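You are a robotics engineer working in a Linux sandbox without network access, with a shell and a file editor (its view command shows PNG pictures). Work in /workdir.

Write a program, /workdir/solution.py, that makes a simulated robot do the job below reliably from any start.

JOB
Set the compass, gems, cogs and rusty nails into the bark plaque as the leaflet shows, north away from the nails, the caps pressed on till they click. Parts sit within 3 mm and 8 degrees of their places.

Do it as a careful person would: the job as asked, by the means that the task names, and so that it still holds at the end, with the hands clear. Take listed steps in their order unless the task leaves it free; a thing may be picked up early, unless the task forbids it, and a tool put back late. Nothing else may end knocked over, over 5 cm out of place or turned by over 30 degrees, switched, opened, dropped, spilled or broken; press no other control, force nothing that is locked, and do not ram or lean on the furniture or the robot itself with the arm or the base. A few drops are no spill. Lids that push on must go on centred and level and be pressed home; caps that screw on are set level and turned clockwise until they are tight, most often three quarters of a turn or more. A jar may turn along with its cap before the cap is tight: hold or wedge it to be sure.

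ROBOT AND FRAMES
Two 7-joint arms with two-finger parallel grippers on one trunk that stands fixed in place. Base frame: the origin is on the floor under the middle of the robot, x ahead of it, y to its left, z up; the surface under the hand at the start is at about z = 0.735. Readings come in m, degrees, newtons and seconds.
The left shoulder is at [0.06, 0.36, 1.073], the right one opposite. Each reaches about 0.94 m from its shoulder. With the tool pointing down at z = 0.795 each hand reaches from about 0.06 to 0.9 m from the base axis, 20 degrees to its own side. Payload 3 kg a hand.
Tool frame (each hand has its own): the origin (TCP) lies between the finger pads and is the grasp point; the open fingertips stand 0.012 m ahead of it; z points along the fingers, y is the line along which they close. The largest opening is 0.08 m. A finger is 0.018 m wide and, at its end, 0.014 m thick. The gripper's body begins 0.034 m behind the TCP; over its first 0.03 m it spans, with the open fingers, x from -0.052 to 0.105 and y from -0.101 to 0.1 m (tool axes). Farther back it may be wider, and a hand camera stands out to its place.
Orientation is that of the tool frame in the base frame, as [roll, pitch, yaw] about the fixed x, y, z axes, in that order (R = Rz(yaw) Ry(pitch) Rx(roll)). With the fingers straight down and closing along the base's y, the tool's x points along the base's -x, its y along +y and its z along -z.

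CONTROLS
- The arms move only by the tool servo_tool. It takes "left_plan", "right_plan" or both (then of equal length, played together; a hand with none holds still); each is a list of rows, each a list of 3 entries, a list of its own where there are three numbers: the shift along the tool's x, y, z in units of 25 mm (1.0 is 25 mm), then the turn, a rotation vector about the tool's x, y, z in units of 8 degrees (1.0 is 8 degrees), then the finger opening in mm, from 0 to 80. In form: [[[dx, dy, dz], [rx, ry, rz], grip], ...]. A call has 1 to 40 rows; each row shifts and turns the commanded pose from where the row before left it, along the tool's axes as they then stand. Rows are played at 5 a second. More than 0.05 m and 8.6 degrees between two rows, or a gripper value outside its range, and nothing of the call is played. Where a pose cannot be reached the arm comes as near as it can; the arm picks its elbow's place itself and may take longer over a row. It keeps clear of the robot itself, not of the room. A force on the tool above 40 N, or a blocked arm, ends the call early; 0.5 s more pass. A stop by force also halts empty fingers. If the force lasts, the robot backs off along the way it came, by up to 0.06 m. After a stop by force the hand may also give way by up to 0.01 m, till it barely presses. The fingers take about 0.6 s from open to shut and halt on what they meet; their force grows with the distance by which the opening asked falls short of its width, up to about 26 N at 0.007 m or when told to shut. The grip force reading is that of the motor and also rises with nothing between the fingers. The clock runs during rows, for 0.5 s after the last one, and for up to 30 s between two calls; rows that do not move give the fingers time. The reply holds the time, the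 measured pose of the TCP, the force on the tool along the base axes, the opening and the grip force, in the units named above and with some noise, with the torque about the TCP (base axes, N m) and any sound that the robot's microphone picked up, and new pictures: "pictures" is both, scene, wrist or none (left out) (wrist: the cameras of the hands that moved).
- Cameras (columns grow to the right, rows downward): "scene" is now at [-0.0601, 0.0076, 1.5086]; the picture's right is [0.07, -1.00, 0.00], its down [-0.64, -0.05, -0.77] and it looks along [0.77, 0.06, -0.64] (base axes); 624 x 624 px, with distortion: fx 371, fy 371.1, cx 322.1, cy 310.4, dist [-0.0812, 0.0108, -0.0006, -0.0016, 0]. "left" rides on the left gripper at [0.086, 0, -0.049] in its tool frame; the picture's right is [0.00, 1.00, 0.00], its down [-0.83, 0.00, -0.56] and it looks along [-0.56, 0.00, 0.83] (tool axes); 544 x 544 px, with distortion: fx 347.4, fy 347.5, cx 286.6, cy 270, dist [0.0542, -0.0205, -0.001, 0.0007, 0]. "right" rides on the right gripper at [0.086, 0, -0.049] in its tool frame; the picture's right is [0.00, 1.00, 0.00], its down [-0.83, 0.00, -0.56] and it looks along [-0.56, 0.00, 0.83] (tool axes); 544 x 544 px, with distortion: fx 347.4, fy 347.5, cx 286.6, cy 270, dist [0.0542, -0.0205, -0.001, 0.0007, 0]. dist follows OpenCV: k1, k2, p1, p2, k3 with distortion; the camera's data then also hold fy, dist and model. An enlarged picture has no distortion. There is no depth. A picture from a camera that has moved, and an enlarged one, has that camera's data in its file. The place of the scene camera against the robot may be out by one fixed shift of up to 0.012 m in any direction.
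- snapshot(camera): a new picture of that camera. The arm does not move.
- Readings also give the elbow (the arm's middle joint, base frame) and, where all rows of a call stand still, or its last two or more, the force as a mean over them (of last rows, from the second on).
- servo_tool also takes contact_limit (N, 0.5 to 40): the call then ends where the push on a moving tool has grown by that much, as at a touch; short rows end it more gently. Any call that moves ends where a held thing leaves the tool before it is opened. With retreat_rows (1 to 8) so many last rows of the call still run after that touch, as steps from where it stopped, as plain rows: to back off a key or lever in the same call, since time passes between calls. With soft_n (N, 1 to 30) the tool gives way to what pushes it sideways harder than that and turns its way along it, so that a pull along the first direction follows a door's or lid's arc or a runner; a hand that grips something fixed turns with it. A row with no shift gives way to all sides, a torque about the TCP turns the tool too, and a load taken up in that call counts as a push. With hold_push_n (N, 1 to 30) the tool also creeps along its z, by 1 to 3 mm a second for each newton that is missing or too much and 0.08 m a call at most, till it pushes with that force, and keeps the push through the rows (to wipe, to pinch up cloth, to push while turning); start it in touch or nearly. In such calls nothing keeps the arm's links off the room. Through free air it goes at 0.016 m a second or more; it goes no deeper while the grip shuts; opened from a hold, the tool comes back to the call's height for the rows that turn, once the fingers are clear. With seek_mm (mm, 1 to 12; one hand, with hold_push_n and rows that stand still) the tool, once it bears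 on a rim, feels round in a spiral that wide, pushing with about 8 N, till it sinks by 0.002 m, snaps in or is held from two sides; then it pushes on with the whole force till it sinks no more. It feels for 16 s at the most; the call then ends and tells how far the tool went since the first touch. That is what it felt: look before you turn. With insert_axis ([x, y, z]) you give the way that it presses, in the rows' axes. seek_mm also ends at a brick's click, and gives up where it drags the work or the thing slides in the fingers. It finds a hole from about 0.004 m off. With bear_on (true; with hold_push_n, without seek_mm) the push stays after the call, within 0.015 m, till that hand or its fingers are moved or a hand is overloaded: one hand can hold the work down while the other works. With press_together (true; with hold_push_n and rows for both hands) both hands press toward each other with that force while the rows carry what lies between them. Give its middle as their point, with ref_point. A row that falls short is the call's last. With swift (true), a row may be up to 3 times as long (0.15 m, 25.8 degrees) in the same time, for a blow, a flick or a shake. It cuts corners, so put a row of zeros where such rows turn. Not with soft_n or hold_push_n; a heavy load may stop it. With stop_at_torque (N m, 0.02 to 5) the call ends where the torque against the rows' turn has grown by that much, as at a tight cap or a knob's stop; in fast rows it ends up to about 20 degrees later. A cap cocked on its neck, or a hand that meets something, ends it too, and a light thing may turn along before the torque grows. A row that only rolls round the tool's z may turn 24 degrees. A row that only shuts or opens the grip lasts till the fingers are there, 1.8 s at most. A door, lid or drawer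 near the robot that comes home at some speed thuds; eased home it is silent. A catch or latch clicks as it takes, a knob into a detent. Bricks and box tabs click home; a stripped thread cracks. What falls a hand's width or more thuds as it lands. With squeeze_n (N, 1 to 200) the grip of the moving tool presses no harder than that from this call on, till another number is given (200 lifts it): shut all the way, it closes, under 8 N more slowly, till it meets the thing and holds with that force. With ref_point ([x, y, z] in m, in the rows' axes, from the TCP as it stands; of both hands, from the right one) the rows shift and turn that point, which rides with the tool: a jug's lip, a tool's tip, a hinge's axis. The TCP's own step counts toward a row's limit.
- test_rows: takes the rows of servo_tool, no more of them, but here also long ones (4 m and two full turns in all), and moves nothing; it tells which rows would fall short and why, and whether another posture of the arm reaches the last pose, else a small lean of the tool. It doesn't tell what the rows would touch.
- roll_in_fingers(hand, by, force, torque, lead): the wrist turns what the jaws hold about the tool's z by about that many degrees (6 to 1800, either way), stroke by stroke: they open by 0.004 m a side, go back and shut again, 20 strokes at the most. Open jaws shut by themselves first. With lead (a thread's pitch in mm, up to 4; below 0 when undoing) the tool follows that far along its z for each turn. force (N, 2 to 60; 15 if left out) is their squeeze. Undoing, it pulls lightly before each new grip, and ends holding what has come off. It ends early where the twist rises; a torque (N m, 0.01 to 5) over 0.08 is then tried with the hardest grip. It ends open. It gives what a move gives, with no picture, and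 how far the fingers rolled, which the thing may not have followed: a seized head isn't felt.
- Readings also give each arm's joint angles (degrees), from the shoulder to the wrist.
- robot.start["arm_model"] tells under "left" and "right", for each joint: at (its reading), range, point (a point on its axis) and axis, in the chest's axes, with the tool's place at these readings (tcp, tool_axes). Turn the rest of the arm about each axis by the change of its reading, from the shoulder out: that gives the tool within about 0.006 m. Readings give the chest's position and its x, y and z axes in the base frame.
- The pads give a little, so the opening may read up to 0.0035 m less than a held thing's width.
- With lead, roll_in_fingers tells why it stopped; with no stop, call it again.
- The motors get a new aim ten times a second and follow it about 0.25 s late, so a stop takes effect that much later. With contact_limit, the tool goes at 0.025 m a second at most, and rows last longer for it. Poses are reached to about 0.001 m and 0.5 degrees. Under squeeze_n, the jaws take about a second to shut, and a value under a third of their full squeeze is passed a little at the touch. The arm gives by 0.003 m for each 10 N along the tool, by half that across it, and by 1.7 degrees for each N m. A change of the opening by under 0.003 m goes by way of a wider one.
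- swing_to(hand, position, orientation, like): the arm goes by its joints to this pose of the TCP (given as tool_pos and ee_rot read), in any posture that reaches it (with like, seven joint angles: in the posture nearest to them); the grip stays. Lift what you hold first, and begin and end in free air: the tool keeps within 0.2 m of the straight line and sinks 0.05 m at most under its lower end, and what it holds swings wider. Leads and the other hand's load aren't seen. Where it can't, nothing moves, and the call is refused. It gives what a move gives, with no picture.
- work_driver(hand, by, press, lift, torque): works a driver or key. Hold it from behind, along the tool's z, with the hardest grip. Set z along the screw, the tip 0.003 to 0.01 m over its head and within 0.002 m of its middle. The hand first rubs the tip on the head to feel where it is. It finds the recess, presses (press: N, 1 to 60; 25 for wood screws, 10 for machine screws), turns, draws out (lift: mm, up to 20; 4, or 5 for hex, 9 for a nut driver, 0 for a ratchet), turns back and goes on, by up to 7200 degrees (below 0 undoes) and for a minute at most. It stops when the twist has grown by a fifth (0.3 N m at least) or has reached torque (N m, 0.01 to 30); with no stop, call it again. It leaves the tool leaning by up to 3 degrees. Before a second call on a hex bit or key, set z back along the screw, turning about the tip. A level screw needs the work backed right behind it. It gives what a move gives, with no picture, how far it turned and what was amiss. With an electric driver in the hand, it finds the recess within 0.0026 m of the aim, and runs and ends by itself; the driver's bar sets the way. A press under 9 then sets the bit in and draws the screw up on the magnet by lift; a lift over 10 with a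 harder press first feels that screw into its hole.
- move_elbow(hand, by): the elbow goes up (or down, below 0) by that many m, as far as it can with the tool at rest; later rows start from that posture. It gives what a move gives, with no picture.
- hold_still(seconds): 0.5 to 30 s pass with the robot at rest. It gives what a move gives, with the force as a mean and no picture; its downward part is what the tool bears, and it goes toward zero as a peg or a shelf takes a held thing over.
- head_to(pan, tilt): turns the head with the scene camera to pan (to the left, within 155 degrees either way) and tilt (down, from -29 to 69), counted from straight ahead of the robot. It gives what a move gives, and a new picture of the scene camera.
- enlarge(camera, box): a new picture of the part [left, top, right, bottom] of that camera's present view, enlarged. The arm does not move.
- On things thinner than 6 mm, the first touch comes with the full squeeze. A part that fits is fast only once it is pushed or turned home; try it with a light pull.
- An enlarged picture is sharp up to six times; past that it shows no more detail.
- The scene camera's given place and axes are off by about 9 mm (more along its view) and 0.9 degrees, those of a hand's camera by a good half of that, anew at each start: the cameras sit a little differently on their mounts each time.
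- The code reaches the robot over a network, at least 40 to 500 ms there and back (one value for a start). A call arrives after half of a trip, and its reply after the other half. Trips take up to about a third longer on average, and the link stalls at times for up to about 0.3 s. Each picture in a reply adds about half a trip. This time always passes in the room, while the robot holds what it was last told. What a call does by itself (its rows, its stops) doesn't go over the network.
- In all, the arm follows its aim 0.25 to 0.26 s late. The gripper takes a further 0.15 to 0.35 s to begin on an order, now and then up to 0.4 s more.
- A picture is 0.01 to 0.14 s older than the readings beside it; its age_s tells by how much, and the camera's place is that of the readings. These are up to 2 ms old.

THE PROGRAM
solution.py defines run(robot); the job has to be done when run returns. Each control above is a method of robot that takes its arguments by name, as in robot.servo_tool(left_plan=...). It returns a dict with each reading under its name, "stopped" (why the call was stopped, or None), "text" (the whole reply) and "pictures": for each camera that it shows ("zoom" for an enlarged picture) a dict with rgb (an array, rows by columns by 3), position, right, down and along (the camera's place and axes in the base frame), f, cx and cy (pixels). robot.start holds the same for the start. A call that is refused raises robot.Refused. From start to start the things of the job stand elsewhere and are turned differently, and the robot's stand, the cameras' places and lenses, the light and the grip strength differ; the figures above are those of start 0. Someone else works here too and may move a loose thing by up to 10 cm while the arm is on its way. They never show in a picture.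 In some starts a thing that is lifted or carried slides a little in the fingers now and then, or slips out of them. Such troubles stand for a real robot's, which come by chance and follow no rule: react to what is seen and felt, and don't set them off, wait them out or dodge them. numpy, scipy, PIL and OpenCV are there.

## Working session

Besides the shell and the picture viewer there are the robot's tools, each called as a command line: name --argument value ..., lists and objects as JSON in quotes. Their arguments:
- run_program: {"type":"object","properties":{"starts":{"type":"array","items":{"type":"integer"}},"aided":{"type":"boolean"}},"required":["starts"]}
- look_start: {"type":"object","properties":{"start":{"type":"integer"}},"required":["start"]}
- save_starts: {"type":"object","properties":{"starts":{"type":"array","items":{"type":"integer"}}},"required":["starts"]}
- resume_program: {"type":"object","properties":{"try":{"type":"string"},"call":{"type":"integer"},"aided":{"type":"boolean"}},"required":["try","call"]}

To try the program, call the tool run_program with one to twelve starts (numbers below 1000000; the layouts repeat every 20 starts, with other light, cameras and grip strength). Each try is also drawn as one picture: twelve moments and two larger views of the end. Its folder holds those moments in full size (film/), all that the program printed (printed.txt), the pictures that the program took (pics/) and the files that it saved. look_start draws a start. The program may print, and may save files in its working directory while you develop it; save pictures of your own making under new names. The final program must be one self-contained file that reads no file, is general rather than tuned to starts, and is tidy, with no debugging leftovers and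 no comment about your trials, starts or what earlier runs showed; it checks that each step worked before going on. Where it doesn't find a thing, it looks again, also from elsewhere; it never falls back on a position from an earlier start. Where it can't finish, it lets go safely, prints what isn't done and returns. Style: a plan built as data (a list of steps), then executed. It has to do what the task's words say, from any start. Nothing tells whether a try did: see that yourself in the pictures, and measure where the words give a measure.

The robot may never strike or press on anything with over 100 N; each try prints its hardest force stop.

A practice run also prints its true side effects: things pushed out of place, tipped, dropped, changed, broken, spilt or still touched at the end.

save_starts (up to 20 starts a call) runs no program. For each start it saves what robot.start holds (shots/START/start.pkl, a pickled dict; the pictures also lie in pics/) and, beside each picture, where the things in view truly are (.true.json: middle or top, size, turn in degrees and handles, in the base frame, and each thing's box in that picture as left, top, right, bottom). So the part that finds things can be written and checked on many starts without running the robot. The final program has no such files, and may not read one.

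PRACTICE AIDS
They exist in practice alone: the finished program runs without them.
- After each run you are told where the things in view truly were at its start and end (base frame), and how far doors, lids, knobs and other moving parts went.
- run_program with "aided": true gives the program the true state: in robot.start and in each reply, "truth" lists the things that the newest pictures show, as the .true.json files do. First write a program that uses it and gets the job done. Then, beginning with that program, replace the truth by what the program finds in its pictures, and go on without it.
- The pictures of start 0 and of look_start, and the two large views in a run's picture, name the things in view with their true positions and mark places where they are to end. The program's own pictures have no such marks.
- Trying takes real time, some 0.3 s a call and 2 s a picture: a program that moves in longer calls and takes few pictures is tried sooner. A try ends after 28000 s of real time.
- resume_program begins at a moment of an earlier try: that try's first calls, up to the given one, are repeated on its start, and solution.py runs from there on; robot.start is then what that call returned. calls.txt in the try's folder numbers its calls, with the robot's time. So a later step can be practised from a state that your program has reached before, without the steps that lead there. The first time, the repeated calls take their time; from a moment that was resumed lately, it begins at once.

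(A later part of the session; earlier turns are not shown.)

```bash
cd /workdir && wc -l src/*.py dev/*.py && cat src/1_model.py
```

```text
   262 src/1_model.py
   188 src/2_vision.py
   249 src/3_find.py
    98 src/4_room.py
   226 src/5_arm.py
   152 src/6_grips.py
   406 src/7_job.py
    56 dev/ba.py
    58 dev/ba2.py
    30 dev/calfit.py
    46 dev/collect.py
    20 dev/cols.py
    49 dev/data.py
    14 dev/dims.py
    45 dev/dims2.py
    39 dev/dims3.py
     8 dev/lib.py
    37 dev/meas.py
    44 dev/mini.py
    24 dev/plq.py
    40 dev/rec.py
    11 dev/tcal.py
    18 dev/tclose.py
    32 dev/tplan.py
    20 dev/tsurvey.py
  2172 total
"""Inlays the bark plaque as its leaflet shows.

The job is the list PLAN. Each step finds a part, measures it with a hand camera, brings it to
its seat and looks whether it sits there. Poses are 4 x 4 matrices in metres. Unless said
otherwise they are given in the plaque's frame: the origin lies in the middle of the plaque's
face, x points north (away from the nails) and z up.
"""
import heapq
import itertools
from dataclasses import dataclass, replace
from functools import cache, cached_property

import cv2
import numpy as np
from scipy import ndimage
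from scipy.spatial.transform import Rotation

MM = 0.001
UP = np.array([0.0, 0.0, 1.0])


class Setback(Exception):
    """A step did not go as planned."""


class Missing(Setback):
    """A part is not to be found anywhere."""


# ------------------------------------------------------------------------------------ geometry

def make_pose(axes=np.eye(3), origin=(0, 0, 0)):
    pose = np.eye(4)
    pose[:3, :3], pose[:3, 3] = axes, origin
    return pose


def shift(x=0.0, y=0.0, z=0.0):
    return make_pose(origin=(x, y, z))


def turn(axes, degrees):
    return make_pose(Rotation.from_euler(axes, degrees, degrees=True).as_matrix())


def inverse(pose):
    return make_pose(pose[:3, :3].T, -pose[:3, 3] @ pose[:3, :3])


def apply(pose, points):
    return np.asarray(points) @ pose[:3, :3].T + pose[:3, 3]


def nudged(pose, twist):
    """The pose shifted by twist[:3] and turned about its origin by the vector twist[3:]."""
    return make_pose(Rotation.from_rotvec(twist[3:]).as_matrix() @ pose[:3, :3], pose[:3, 3] + twist[:3])


def unit(vectors):
    return vectors / (np.linalg.norm(vectors, axis=-1, keepdims=True) + 1e-12)


def frame(origin, z, x):
    """The pose with this z axis whose x axis is nearest to x."""
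    y = unit(np.cross(z, x))
    return make_pose(np.column_stack([np.cross(y, unit(z)), y, unit(z)]), origin)


def angle(a, b):
    return np.degrees(np.arccos(np.clip(unit(a) @ unit(b), -1, 1)))


def distance(a, b):
    return np.linalg.norm(a[:3, 3] - b[:3, 3])


def twist_angle(a, b):
    return np.degrees(np.arccos(np.clip(((a[:3, :3] * b[:3, :3]).sum() - 1) / 2, -1, 1)))


def wrap(degrees, period=360):
    return (degrees + period / 2) % period - period / 2


def grid(xs, ys, zs):
    return np.stack(np.meshgrid(xs, ys, zs, indexing="ij"), -1).reshape(-1, 3)


def ring(radius, x=0.0, y=0.0, z=0.0, count=48):
    around = np.linspace(0, 2 * np.pi, count, endpoint=False)
    return np.column_stack([x + radius * np.cos(around), y + radius * np.sin(around), np.full(count, z)])


def edges_of(corners):
    """The sides of a closed polygon as rows of (middle, direction)."""
    following = np.roll(corners, -1, axis=0)
    return np.hstack([(corners + following) / 2, unit(following - corners)])


def silhouette(points, eye, count):
    """Evenly spread (point, direction) rows along the outline of a convex body."""
    local = apply(inverse(frame(eye, -eye, np.roll(eye, 1) * (1, -2, 3))), points)
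    flat = np.float32(local[:, :2] / local[:, 2:])
    order = cv2.convexHull(flat, returnPoints=False)[:, 0]
    order = np.append(order, order[0])
    run = np.append(0, np.cumsum(np.linalg.norm(np.diff(flat[order], axis=0), axis=1)))
    stops = np.linspace(0, run[-1], count, endpoint=False)
    side = np.searchsorted(run, stops, side="right") - 1
    steps = points[order[side + 1]] - points[order[side]]
    share = (stops - run[side]) / (run[side + 1] - run[side])
    return np.hstack([points[order[side]] + steps * share[:, None], unit(steps)])


# --------------------------------------------------------------------------------------- parts

@dataclass(eq=False)
class Kind:
    """A sort of part, in mm. Its z axis runs from foot to top, with the origin half way up."""
    name: str
    colour: str
    bodies: tuple           # convex bodies of revolution, each a profile of (radius, height)
    bite: float             # how far the fingertips reach past its middle
    period: float = 0       # degrees after which it looks the same; 0 if it is round
    rims: tuple = ()        # radii of the circles on its top face
    teeth: int = 0
    root: float = 0         # radius between the teeth
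    holes: tuple = ()       # distance from the axis and radius of five holes in the face
    domed: bool = False

    @cached_property
    def radius(self):
        return max(r for r, _ in self.bodies[0]) * MM

    @cached_property
    def height(self):
        return max(z for body in self.bodies for _, z in body) * MM

    @cached_property
    def size(self):
        """Radius of the ball that holds it."""
        return np.hypot(self.radius, self.height / 2)

    @cached_property
    def plain(self):
        """The same without the holes in its face."""
        return replace(self, holes=()) if self.holes else self

    @cached_property
    def shells(self):
        return [np.vstack([ring(r * MM, z=z * MM - self.height / 2) for r, z in body]) for body in self.bodies]

    @cached_property
    def corners(self):
        """The outline of a flat face."""
        if not self.teeth:
            return ring(self.radius)
        along = np.add.outer(np.arange(self.teeth), (-0.02, 0.18, 0.3, 0.42, 0.62, 0.8)).ravel()
        around = along * 2 * np.pi / self.teeth
        radii = np.tile([self.root * MM] + [self.radius] * 3 + [self.root * MM] * 2, self.teeth)
        return np.column_stack([radii * np.cos(around), radii * np.sin(around), 0 * radii])

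    @cached_property
    def rim(self):
        return edges_of(self.corners)

    @cached_property
    def face(self):
        """All the edges of its top face."""
        circles = [ring(r * MM, count=min(64, int(8 * r))) for r in self.rims]
        if self.holes:
            circles += [ring(self.holes[1] * MM, x, y, count=14) for x, y, _ in ring(self.holes[0] * MM, count=5)]
        return np.vstack([edges_of(outline) for outline in circles + [self.corners] * (self.teeth > 0)])

    def edges(self, pose, eye):
        """(point, direction) rows of the edges that a camera at eye sees."""
        eye = apply(inverse(pose), eye)
        toward = unit(eye)
        near = np.array([0, 0, np.sign(eye[2]) * self.height / 2, 0, 0, 0])
        rows = [] if self.teeth else [silhouette(shell, eye, count) for shell, count in zip(self.shells, (64, 24))]
        if self.rims:
            rows.append(self.face[::1 if abs(toward[2]) > 0.35 else 5] + near)
        if self.teeth:
            front = self.rim[unit(self.rim[:, :3]) @ unit(eye * (1, 1, 0)) > 0.4]
            rows.append(front[np.cross(front[:, 3:], UP) @ toward > 0.15] - near)
            ridges = self.corners[np.isin(np.arange(len(self.corners)) % 6, (1, 3))]
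            ridges = ridges[unit(ridges) @ unit(eye * (1, 1, 0)) > 0]
            rows += [np.hstack([ridges, np.tile(UP, (len(ridges), 1))]) + near * share
                     for share in ((0,) if abs(toward[2]) > 0.7 else (-0.6, 0, 0.6)) if abs(toward[2]) < 0.93]
        rows = np.vstack(rows)
        return np.hstack([apply(pose, rows[:, :3]), rows[:, 3:] @ pose[:3, :3].T])

    def depth(self, pose):
        """How far it reaches below its middle."""
        return -(self.shells[0] @ pose[2, :3]).min()


def disc(radius, height, bevel=0.0):
    return ((radius - bevel, 0), (radius, bevel), (radius, height)),


def dome(radius, shoulder, height, bevel=0.0):
    arc = np.linspace(0.2, np.pi / 2, 8)
    crown = zip(radius * np.cos(arc), shoulder + (height - shoulder) * np.sin(arc))
    return (*disc(radius, shoulder, bevel)[0], *crown),


BEZEL = Kind("brass bezel", "brass", disc(27.1, 12.7, 1.6), bite=0.7, rims=(23.2,))
COMPASS = Kind("compass", "black", disc(22.25, 15.6), bite=0.2, period=360, rims=(20.9,))
TEAL_GEM = Kind("teal gem", "teal", dome(10.8, 11.6, 17.9, 0.8), bite=3.2, domed=True)
ORANGE_GEM = replace(TEAL_GEM, name="orange gem", colour="orange")
LARGE_COG = Kind("large cog", "brass", disc(22, 8), bite=2.7, period=360, rims=(2.9,), teeth=14, root=19,
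                 holes=(12.1, 3.25))
MEDIUM_COG = Kind("medium cog", "copper", disc(17, 8), bite=2.7, period=360, rims=(2.9,), teeth=11, root=14,
                  holes=(9.35, 2.5))
SMALL_COG = Kind("small cog", "steel", disc(12.9, 8), bite=2.7, period=40, rims=(3,), teeth=9, root=9.9)
COGS = LARGE_COG, MEDIUM_COG, SMALL_COG
CAP = Kind("cap", "black", dome(7.35, 10.4, 12.8), bite=4.4, domed=True)
NAIL = Kind("nail", "rust", (((3, 2), (3, 138.4), (0.3, 150)), ((5.7, 0), (5.7, 1.8))), bite=3.5)

# ------------------------------------------------------------------------------ plaque and plan

TABLE_IN_BASE = 0.735                   # height of the table in the robot's base frame
TABLE, BOARD, RACK_TOP = -40 * MM, -22 * MM, -10 * MM
BACK_LIMIT, SIDE_LIMIT = 0.19, 0.41     # beyond them stand the leaflet, a basket and a pile of shirts
POCKET_FLOOR, BEZEL_FLOOR, PIN_TOP = -5 * MM, 1 * MM, 16 * MM
BEZEL_POCKET, TEAL_POCKET, ORANGE_POCKET = np.array([(72, -12), (58, 37), (28, -41)]) * MM
PINS = np.array([(8, 28), (-1, -11.5), (-17, -38.5)]) * MM
GROOVES = np.array([-50, -71, -92]) * MM


@dataclass(eq=False)
class Step:
    """A part goes to its seat."""
    name: str
    kind: Kind
    seat: np.ndarray
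    entry: float            # how far above the seat the part first meets a pin or a rim
    after: tuple = ()       # the kinds of part that it rests on
    clicks: bool = False


def standing(kind, place, floor):
    """Upright and turned as on the leaflet, which makes the compass point north."""
    return shift(*place, floor + kind.height / 2) @ turn("z", -90)


def lying(groove, tip_side):
    return shift(groove, tip_side * 3 * MM, 0) @ turn("x", -90 * tip_side)


PLAN = [
    Step("teal gem into its pocket", TEAL_GEM, standing(TEAL_GEM, TEAL_POCKET, POCKET_FLOOR), 5 * MM),
    Step("orange gem into its pocket", ORANGE_GEM, standing(ORANGE_GEM, ORANGE_POCKET, POCKET_FLOOR), 5 * MM),
    Step("bezel into its pocket", BEZEL, standing(BEZEL, BEZEL_POCKET, POCKET_FLOOR), 5 * MM),
    Step("compass into the bezel", COMPASS, standing(COMPASS, BEZEL_POCKET, BEZEL_FLOOR), 7 * MM, (BEZEL,)),
    *(Step(f"{cog.name} onto its pin", cog, standing(cog, pin, 0), PIN_TOP) for cog, pin in zip(COGS, PINS)),
    *(Step(f"cap onto the pin of the {cog.name}", CAP, standing(CAP, pin, cog.height), PIN_TOP - cog.height,
           (cog,), clicks=True) for cog, pin in zip(COGS, PINS)),
    Step("nail into the middle groove", NAIL, lying(GROOVES[1], -1), 3 * MM),
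    Step("nail into the north groove", NAIL, lying(GROOVES[0], 1), 3 * MM),
    Step("nail into the south groove", NAIL, lying(GROOVES[2], 1), 3 * MM),
]
```

```bash
cd /workdir && cat src/2_vision.py
```

```text
# -------------------------------------------------------------------------------------- vision

BOARD_COLOUR = np.array([158, 140, 95])
COLOURS = {     # ranges of brightness, redness and blueness
    "brass": ((3.6, 5.6), (0.10, 0.28), (-1.20, -0.72)),
    "copper": ((3.4, 5.4), (0.47, 0.70), (-0.58, -0.42)),
    "steel": ((4.2, 5.6), (-0.03, 0.03), (-0.18, 0.00)),
    "black": ((2.0, 4.0), (-0.04, 0.04), (-0.15, 0.05)),
    "teal": ((3.4, 5.4), (-2.00, -0.35), (-0.30, 0.20)),
    "orange": ((3.8, 5.2), (0.38, 0.66), (-1.10, -0.66)),
    "rust": ((3.4, 4.2), (0.29, 0.38), (-0.60, -0.42)),
}


def blur(image, width):
    return cv2.GaussianBlur(image, (0, 0), width)


class View:
    """An undistorted picture and the pose of the camera that took it."""

    def __init__(self, picture, pose, gain=1.0):
        self.rgb = np.float32(blur(np.float32(picture["rgb"]), 0.9) * gain)
        self.pose, self.likenesses = pose, {}
        self.focus, self.middle = picture["f"], np.array([picture["cx"], picture["cy"]])

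    @property
    def eye(self):
        return self.pose[:3, 3]

    @cached_property
    def tones(self):
        """Brightness, redness and blueness, each on a log scale."""
        red, green, blue = np.moveaxis(np.log(self.rgb + 12), -1, 0)
        return np.dstack([(red + green + blue) / 3, red - green, blue - green])

    @cached_property
    def grain(self):
        """How clearly an edge runs through each pixel, as a vector at twice the angle of its normal."""
        across, down = (cv2.Sobel(self.tones, -1, *order, scale=1 / 8) for order in ((1, 0), (0, 1)))
        xx, yy, xy = ((a * b).sum(-1) for a, b in ((across, across), (down, down), (across, down)))
        return np.dstack([xx - yy, 2 * xy]) / (xx + yy + 0.025 ** 2)[..., None]

    def likeness(self, colour):
        """From 0 to 1, how much each pixel is of this colour."""
        if colour not in self.likenesses:
            low, high = np.float32(COLOURS[colour]).T
            excess = (self.tones - np.clip(self.tones, low, high)) / np.float32((0.2, 0.05, 0.07))
            self.likenesses[colour] = np.exp(-np.minimum((excess ** 2).sum(-1), 20))
        return self.likenesses[colour]

    def project(self, points):
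        local = (points - self.eye) @ self.pose[:3, :3]
        return local[..., :2] / np.maximum(local[..., 2:], MM) * self.focus + self.middle

    def meets(self, points, z):
        """Where the rays through these points are at height z."""
        return self.eye + (points - self.eye) * (z - self.eye[2]) / (points[..., 2:] - self.eye[2])

    def scale(self, point):
        """Pixels per metre at this point."""
        return self.focus / max((point - self.eye) @ self.pose[:3, 2], 0.03)

    def shows(self, points):
        pixels = self.project(points)
        return ((pixels > 1) & (pixels < np.array(self.rgb.shape[1::-1]) - 2)).all(-1)

    def sample(self, image, points):
        """The image's values at a two-dimensional array of points."""
        return cv2.remap(image, np.float32(self.project(points)), None, cv2.INTER_LINEAR,
                         borderMode=cv2.BORDER_REPLICATE)

    def from_above(self, image, xs, ys, z):
        return self.sample(image, grid(xs, ys, z).reshape(len(xs), len(ys), 3))

    def edge_grain(self, edges):
        """The grain that these edges would give."""
        x, y = unit(self.project(edges[:, :3] + edges[:, 3:] * MM) - self.project(edges[:, :3])).T
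        return np.float32(np.column_stack([y * y - x * x, -2 * x * y]))

    def find_edges(self, edges, reach, light=None):
        """Normals of the edges, the way along them to the picture's edge, and its weight.

        With the image light, only edges count that are light on their left.
        """
        normals = unit(np.cross(edges[:, 3:], self.eye - edges[:, :3]))
        step = reach / 8
        across = edges[:, None, :3] + normals[:, None] * np.arange(-10, 11)[:, None] * step
        values = self.sample(self.tones if light is None else light, across)
        drop = values[:, :-2] - values[:, 2:]
        contrast = np.linalg.norm(drop, axis=-1) if light is None else np.maximum(drop, 0)
        inner = contrast[:, 1:-1]
        peaks = (inner >= contrast[:, :-2]) & (inner >= contrast[:, 2:])
        best = (np.sqrt(inner) * peaks * np.exp(-(np.arange(-8, 9) / 9) ** 2)).argmax(1)
        rows = np.arange(len(edges))
        before, peak, after = (contrast[rows, best + k] for k in range(3))
        fine = np.clip((after - before) / (2 * (2 * peak - before - after) + 1e-6), -0.5, 0.5)
        weights = peaks[rows, best] * self.shows(edges[:, :3]) * peak ** 2 / (peak ** 2 + 0.05 ** 2)
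        return normals, (best - 8 + fine) * step, weights


def solve(jacobian, offsets, weights, leeway, drift, tolerance):
    """The robust least-squares step for values that have drifted from a guess with this leeway."""
    step, trust = np.zeros(len(leeway)), weights
    for _ in range(4):
        weighted = jacobian.T * trust / (2 * tolerance) ** 2
        step = np.linalg.solve(weighted @ jacobian + np.diag(leeway ** -2.0),
                               weighted @ offsets - drift / leeway ** 2)
        trust = weights / (1 + ((offsets - jacobian @ step) / tolerance) ** 2)
    return step


def twist_rows(points, normals, origin):
    """How far each point moves along its normal under a twist about origin."""
    return np.hstack([normals, np.cross(points - origin, normals)])


# Bare wood in the bark, as circles of (radius, x, y, z), and half the width of a groove.
BARE_SPOTS = [(27.8 * MM, *BEZEL_POCKET, -2.9 * MM), (11.7 * MM, *TEAL_POCKET, -2.9 * MM),
              (11.7 * MM, *ORANGE_POCKET, -2.9 * MM)] + [(8.7 * MM, *pin, -0.7 * MM) for pin in PINS]
BARE_GROOVE = 3.8 * MM


def plaque_edges():
    rows = [edges_of(ring(*spot, count=40)) for spot in BARE_SPOTS]
    rows += [(x + side * BARE_GROOVE, y, -2.5 * MM, 0, side, 0)
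             for x in GROOVES for side in (-1, 1) for y in np.linspace(-0.05, 0.05, 16)]
    return np.vstack(rows)


def match_plaque(view, span, headings, cell=2 * MM):
    """How well and where, within span of the origin, the plaque's pattern shows."""
    xs = np.arange(-span - 0.13, span + 0.13, cell)
    seen = np.sqrt(view.from_above(blur(view.rgb[..., 1], 1), xs, xs, 0))
    inner = xs[:round(0.26 / cell)] + span
    best = (-1, None)
    for heading in headings:
        x, y, _ = apply(turn("z", -heading), grid(inner, inner, 0)).T
        light = (abs(x) > 0.112) | (abs(y) > 0.059) | (abs(x[:, None] - GROOVES) < BARE_GROOVE).any(1)
        for radius, spot_x, spot_y, _ in BARE_SPOTS:
            light |= np.hypot(x - spot_x, y - spot_y) < radius
        pattern = blur(np.float32(light).reshape(len(inner), -1), 1)
        scores = cv2.matchTemplate(*(image - blur(image, 0.02 / cell)
                                     for image in (seen, pattern)), cv2.TM_CCOEFF_NORMED)
        _, score, _, (column, row) = cv2.minMaxLoc(scores)
        if score > best[0]:
            best = score, shift(row * cell - span, column * cell - span) @ turn("z", heading)
    return best


def colour_gain(views):
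    """The gains that give the board beside the plaque its proper colour."""
    beside = grid(np.linspace(-0.12, 0.12, 30), (-0.11, -0.095, -0.08, 0.08, 0.095, 0.11), BOARD)
    colours = np.vstack([view.sample(view.rgb, beside[None])[0][view.shows(beside)] for view in views]) + 1
    return BOARD_COLOUR / np.median(colours / colours[:, 1:2], axis=0) / np.percentile(colours[:, 1], 70)


def calibrate(shots, plaque, mount, plaque_leeway, mount_leeway):
    """Fits the plaque's pose in the base frame and a camera's pose on its carrier.

    The shots are pairs of a picture and the carrier's pose. Gives both poses, the camera's
    colour gain and the share of the plaque's edges that lie where they should.
    """
    edges = plaque_edges()
    views = [View(picture, inverse(plaque) @ carrier @ mount) for picture, carrier in shots]
    rough = [match_plaque(view, 0.04, (-2, 0, 2), 1 * MM)[1] for view in views]
    leeway, drift = np.concatenate([plaque_leeway, mount_leeway]), np.zeros(12)
    for reach in np.array([0, 3, 3, 2, 1.5, 1.5, 1.2]) * MM:
        gain, equations = colour_gain(views), []
        for view, seen in zip(views, rough):
            light = np.float32(np.sqrt(np.maximum(view.rgb @ (gain * (-0.1, 1, -0.8)), 0)) / 8)
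            normals, offsets, weights = view.find_edges(edges, reach or MM, light)
            if not reach:
                offsets = ((apply(seen, edges[:, :3]) - edges[:, :3]) * normals).sum(1)
                weights = view.shows(edges[:, :3])
            by_camera = twist_rows(edges[:, :3], normals, view.eye).reshape(-1, 3) @ view.pose[:3, :3]
            equations.append(np.column_stack([twist_rows(edges[:, :3], normals, 0), -by_camera.reshape(-1, 6),
                                              offsets, weights]))
        table = np.vstack(equations)
        step = solve(table[:, :12], table[:, 12], table[:, 13], leeway, drift, (reach or 8 * MM) / 4)
        drift += step
        plaque, mount = plaque @ nudged(np.eye(4), step[:6]), mount @ nudged(np.eye(4), step[6:])
        for view, (_, carrier) in zip(views, shots):
            view.pose = inverse(plaque) @ carrier @ mount
    agreement = min(np.average(abs(rows[:, 12]) < 0.6 * MM, weights=rows[:, 13] + 1e-9) for rows in equations)
    return plaque, mount, gain, agreement
```

```bash
cd /workdir && cat src/3_find.py
```

```text
# ------------------------------------------------------------------------------- finding parts

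@dataclass(eq=False)
class Part:
    kind: Kind
    pose: np.ndarray
    score: float = 0        # how well the pictures agree with this pose, from 0 to 1

    @property
    def middle(self):
        return self.pose[:3, 3]

    @property
    def tilt(self):
        """Degrees by which it leans away from the attitude that it is to end in."""
        return abs(angle(self.pose[:3, 2], UP) - (90 if self.kind is NAIL else 0))

    @property
    def block(self):
        return cylinder(self.pose, self.kind.radius, self.kind.height)


def doubt_of(shifts, turns, axes=np.eye(3)):
    """The twists, as columns, by which a pose may be off: so many mm along and degrees about the axes."""
    return np.kron(np.eye(2), axes) * np.append(np.multiply(shifts, MM), np.radians(turns))


LEVEL_DOUBT, TUMBLED_DOUBT = doubt_of((4, 4, 0.4), (0.7, 0.7, 8)), doubt_of((4, 4, 1), (8, 8, 8))


def fineness(view, pose):
    """How closely this view tells where an edge lies."""
    return max(0.4 * MM, 1.2 / view.scale(pose[:3, 3]))


def visible_edges(kind, pose, view):
    """The edges that neither board nor plaque hides, and their share of all."""
    edges = kind.edges(pose, view.eye)
    seen = view.shows(edges[:, :3])
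    for block, top in ((WORK_BOARD, BOARD), (PLAQUE, 0)):
        if (below := edges[:, 2] < top - 2 * MM).any():
            seen &= ~(below & block.covers(view.meets(edges[:, :3], top - MM)))
    return (edges[seen] if seen.sum() > 8 else edges), seen.mean()


def refine(kind, pose, views, doubt):
    """Moves the pose until the part's edges lie on those in the views."""
    drift = np.zeros(6)
    for reach in np.array([2.5, 2, 2, 1.5, 1.2, 1, 0.8]) * MM:
        equations = []
        for view in views:
            edges, _ = visible_edges(kind, pose, view)
            normals, offsets, weights = view.find_edges(edges, max(reach, 2 * fineness(view, pose)))
            equations.append(np.column_stack([twist_rows(edges[:, :3], normals, pose[:3, 3]), offsets, weights]))
        table = np.vstack(equations)
        step = solve(table[:, :6] @ doubt, table[:, 6], table[:, 7], np.ones(6), drift, reach / 4)
        drift += step
        pose = nudged(pose, doubt @ step)
    return pose


def agreement(kind, pose, views):
    """The share of the part's edges that show where this pose has them, less for a wrong colour."""
    shares, weights = [], []
    for view in views:
        (edges, visible), fine = visible_edges(kind, pose, view), fineness(view, pose)
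        _, offsets, sharp = view.find_edges(edges, 2 * fine)
        along = (view.sample(view.grain, edges[None, :, :3])[0] * view.edge_grain(edges)).sum(1)
        found = (sharp > 0) * np.exp(-(offsets / fine) ** 2) * np.clip(2 * along, 0, 1)
        middle = edges[:, :3].mean(0)
        inside = middle + (edges[:, :3] - middle) * np.array([0.3, 0.55, 0.8])[:, None, None]
        shares.append(found.mean() * min(view.sample(view.likeness(kind.colour), inside).mean() / 0.3, 1))
        weights.append(visible)
    return np.dot(shares, weights) / (sum(weights) + 1e-9) * max(weights) ** 0.4


def scan(kind, poses, offsets, views, keep):
    """The best few of the poses, each moved by the offset at which its edges follow the views' grain."""
    totals = np.zeros((len(poses), len(offsets)))
    for view in views:
        grain = blur(view.grain, 0.7 * MM * view.scale(poses[0][:3, 3]))
        steps = np.float32(offsets @ view.pose[:3, :3]).T[:, None]
        for total, pose in zip(totals, poses):
            edges = kind.edges(pose, view.eye)
            x, y, z = np.float32(apply(inverse(view.pose), edges[:, :3])).T[..., None] + steps
            zoom, (column, row) = np.float32(view.focus) / z, np.float32(view.middle)
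            seen = cv2.remap(grain, x * zoom + column, y * zoom + row, cv2.INTER_NEAREST)
            total += (seen @ view.edge_grain(edges)[..., None]).mean(0)[:, 0]
    return [shift(*offsets[totals[k].argmax()]) @ poses[k] for k in np.argsort(-totals.max(1))[:keep]]


def with_spin(kind, pose, views):
    """The pose turned about its axis to fit a cog's holes or the compass's red north."""
    if kind.holes:
        return max((pose @ turn("z", 360 * k / kind.teeth) for k in range(kind.teeth)),
                   key=lambda turned: agreement(kind, turned, views))
    if kind is COMPASS:
        view = max(views, key=lambda view: unit(view.eye - pose[:3, 3]) @ pose[:3, 2])
        dial = np.array([ring(radius * MM, z=6.5 * MM, count=120) for radius in np.sqrt(np.linspace(1, 90, 30))])
        light, redness, _ = view.sample(view.tones, apply(pose, dial)).reshape(-1, 3).T
        red = np.clip(redness - 0.2, 1e-6, 0.25)
        white = np.clip(light - np.median(light) - 0.25 - 5 * abs(redness), 1e-6, 0.25)
        x, y, _ = (red / red.sum() - white / white.sum()) @ dial.reshape(-1, 3)
        return pose @ turn("z", np.degrees(np.arctan2(-x, y)))
    return pose


def best_fit(kind, poses, offsets, views, doubt, keep):
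    fits = [refine(kind.plain, pose, views, doubt) for pose in scan(kind.plain, poses, offsets, views, keep)]
    pose = with_spin(kind, max(fits, key=lambda fit: agreement(kind.plain, fit, views)), views)
    if kind.holes:
        pose = refine(kind, pose, views, doubt)
    return Part(kind, pose, agreement(kind, pose, views))


def phases(kind, count):
    return [turn("z", 360 * k / count / kind.teeth) for k in range(count)] if kind.teeth else [np.eye(4)]


@cache
def attitudes(kind, tumbled):
    """The ways in which a part may stand or, if it has tumbled, lean or lie."""
    if kind is NAIL:
        slopes = (-18, -12, -6, 6, 12, 18) if tumbled else (0,)
        return [turn("ZY", (heading, 90 + slope)) for heading in range(0, 360, 2) for slope in slopes]
    if not tumbled:
        return phases(kind, 6)
    count = 150 if kind.domed else 300
    z, around = np.linspace(-0.999, 0.999, count), np.arange(count) * 2.39996
    axes = np.column_stack([np.sqrt(1 - z * z) * np.cos(around), np.sqrt(1 - z * z) * np.sin(around), z])
    return [frame((0, 0, 0), axis, UP) @ phase for axis in axes for phase in phases(kind, 4)
            if axis[2] > -0.05 or kind.domed]


def resting_fit(kind, views, guess, span, tumbled):
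    """The best fit for a part that rests within span of the first view's ray through guess."""
    view, poses = views[0], []
    for level in (TABLE, BOARD, RACK_TOP, 0):
        around = view.meets(guess, level + 7 * MM) + grid(*[(-1, 0, 1)] * 2, 0) * (span + tumbled * kind.size)
        if any(support(kind, x, y) == level for x, y, _ in [*around, guess]):
            poses += [shift(*view.meets(guess, level + kind.depth(attitude))) @ attitude
                      for attitude in attitudes(kind, tumbled)]
    steps = np.arange(-span, span + MM, 1.5 * MM)
    offsets = grid(steps, steps, 0)
    colour = blur(view.likeness(kind.colour), 0.5 * kind.radius * view.scale(guess))
    colour = view.sample(colour, (guess + offsets)[None])[0]
    doubt, keep = (TUMBLED_DOUBT, 10) if tumbled else (LEVEL_DOUBT, 4)
    return best_fit(kind, poses, offsets[colour >= 0.6 * colour.max()], views, doubt, keep)


def identify(kind, views, guess, span, thorough=False):
    """The likeliest pose of a part near guess."""
    level = resting_fit(kind, views, guess, span, False)
    if level.score > 0.72 and not thorough:
        return level
    tumbled = resting_fit(kind, views, guess, span, True)
    return tumbled if tumbled.tilt > (2 if kind is NAIL else 12) and tumbled.score > level.score + 0.05 else level


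def held_fit(kind, pose, tool, view):
    """The pose of a part between the fingers, which was last known to be at pose."""
    axes, steps = tool[:3, :3], np.arange(-9, 9.1, 1.5) * MM
    spin = pose[:3, 2:3] * np.radians(8) * (kind.teeth > 0)
    firm, loose = (doubt_of(*values, axes) for values in (((0.3, 0.3, 0.3), (0.5, 0.7, 0.5)), ((2, 0.3, 2), (1, 8, 1))))
    for doubt in (firm, loose):
        doubt[3:, 5:] += spin * np.sign(pose[:3, 2] @ axes[:, 2])
    turns = [turn("z", spin) for spin in np.linspace(-0.5, 0.5, 7) * 360 / kind.teeth] if kind.teeth else [np.eye(4)]
    unmoved = best_fit(kind, [pose @ turned for turned in turns], np.zeros((1, 3)), [view], firm, 2)
    if unmoved.score > 0.55 and distance(unmoved.pose, pose) < 1.2 * MM:
        return unmoved
    poses = [nudged(pose, np.append((0, 0, 0), axes[:, 1] * np.radians(tip))) @ turned
             for tip in range(-24, 25, 2 if kind is NAIL else 8) for turned in turns]
    moved = best_fit(kind, poses, grid(steps, 0, steps) @ axes.T, [view], loose, 6)
    return moved if moved.score > unmoved.score + 0.06 else unmoved


def seated_fit(step, views):
    """The best fit for a step's part at its seat or close to it."""
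    steps = np.arange(-4.5, 4.6, 1.5) * MM
    return best_fit(step.kind, [step.seat @ phase for phase in phases(step.kind, 6)], grid(steps, steps, 0), views,
                    doubt_of((2, 2, 0.4), (1.5, 1.5, 8)), 3)


def in_seat(step, part, slack=1.0):
    """Whether the part is well within what the job allows."""
    miss = inverse(step.seat) @ part.pose
    spin = wrap(np.degrees(np.arctan2(miss[1, 0], miss[0, 0])), step.kind.period) if step.kind.period else 0
    return distance(step.seat, part.pose) < 2 * MM * slack and max(angle(miss[:3, 2], UP), abs(spin)) < 5 * slack


def spot(kind, view, middle, radius, before=None):
    """(strength, place) of the patches round middle that have this part's colour and size.

    Patches on the mottled bark count little, unless they are new since the same view before.
    """
    cell, z = 1.5 * MM, BOARD + min(kind.radius * 4, kind.height / 2)
    xs, ys = (np.arange(centre - radius, centre + radius, cell) for centre in middle[:2])
    places = grid(xs, ys, z).reshape(len(xs), len(ys), 3)
    size, smooth = kind.radius / cell, 0.5 * cell * view.scale(middle)
    colour = view.sample(blur(view.likeness(kind.colour), smooth), places) * view.shows(places)
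    if kind is NAIL:
        bars = (cv2.warpAffine(np.pad(np.full((3, 99), 1 / 297), ((48, 48), (0, 0))),
                               cv2.getRotationMatrix2D((49, 49), heading, 1), (99, 99)) for heading in range(0, 180, 3))
        ridges = colour - blur(colour, 3 * size)
        strength = np.max([cv2.filter2D(ridges, -1, bar) for bar in bars], axis=0)
    else:
        grain = np.dstack([view.grain, np.linalg.norm(view.grain, axis=-1)])
        grain = blur(view.sample(blur(grain, smooth), places), 0.8 * size)
        roundness = np.minimum((grain[..., 2] - np.linalg.norm(grain[..., :2], axis=-1)) / 0.3, 1)
        strength = roundness * (blur(colour, 0.5 * size) - 0.6 * blur(colour, 1.6 * size))
    strength *= view.shows(places) & (places[..., 0] < BACK_LIMIT) & (abs(places[..., 1]) < SIDE_LIMIT)
    on_plaque = PLAQUE.covers(view.meets(places, 0))
    if before is None:
        strength *= 1 - 0.7 * on_plaque
    else:
        change = np.minimum(np.linalg.norm(blur(view.tones - before.tones, 1), axis=-1) / 0.25, 1) ** 2
        strength *= 1 - 0.7 * on_plaque * (1 - blur(view.sample(change, places), 0.4 * size))
    peaks = (strength == ndimage.maximum_filter(strength, 9)) & (strength > 0.08)
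    return list(zip(strength[peaks], places[peaks]))


def survey(looks, wanted, known):
    """The likeliest poses of the wanted kinds of part, leaving out what the known parts explain.

    Each look holds the arguments that spot takes after the kind.
    """
    found = []
    for kind in sorted(dict.fromkeys(wanted), key=lambda kind: (not kind.colour == "rust", -kind.radius)):
        patches = sorted(((*patch, look[0]) for look in looks for patch in spot(kind, *look)), key=lambda p: -p[0])
        fits, count = [], wanted.count(kind)
        others = [part for part in known + found if part.kind is not NAIL or kind is NAIL]
        for strength, place, view in patches:
            if len(fits) >= count + 8 or sum(fit.score > 0.7 for fit in fits) >= count:
                break
            explained = [part for part in others + fits if part.score > 0.55 or part.kind is kind]
            if not overlaps(explained, view, place):
                fit = identify(kind, [view], place, 0.03 if kind is NAIL else 0.003 + kind.radius / 3)
                fit.score *= min(strength / 0.4, 1) ** 0.3 * (not overlaps(explained, view, fit.middle))
                fits.append(fit)
        found += [fit for fit in sorted(fits, key=lambda fit: -fit.score)[:count] if fit.score > 0.42]
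    return found


def overlaps(parts, view, place):
    """Whether the ray through this place passes through one of the parts."""
    ray = view.meets(place, np.arange(TABLE, 0.03, 2 * MM)[:, None])
    return bool(parts) and Room([part.block for part in parts]).gaps(ray).min() < 2 * MM
```

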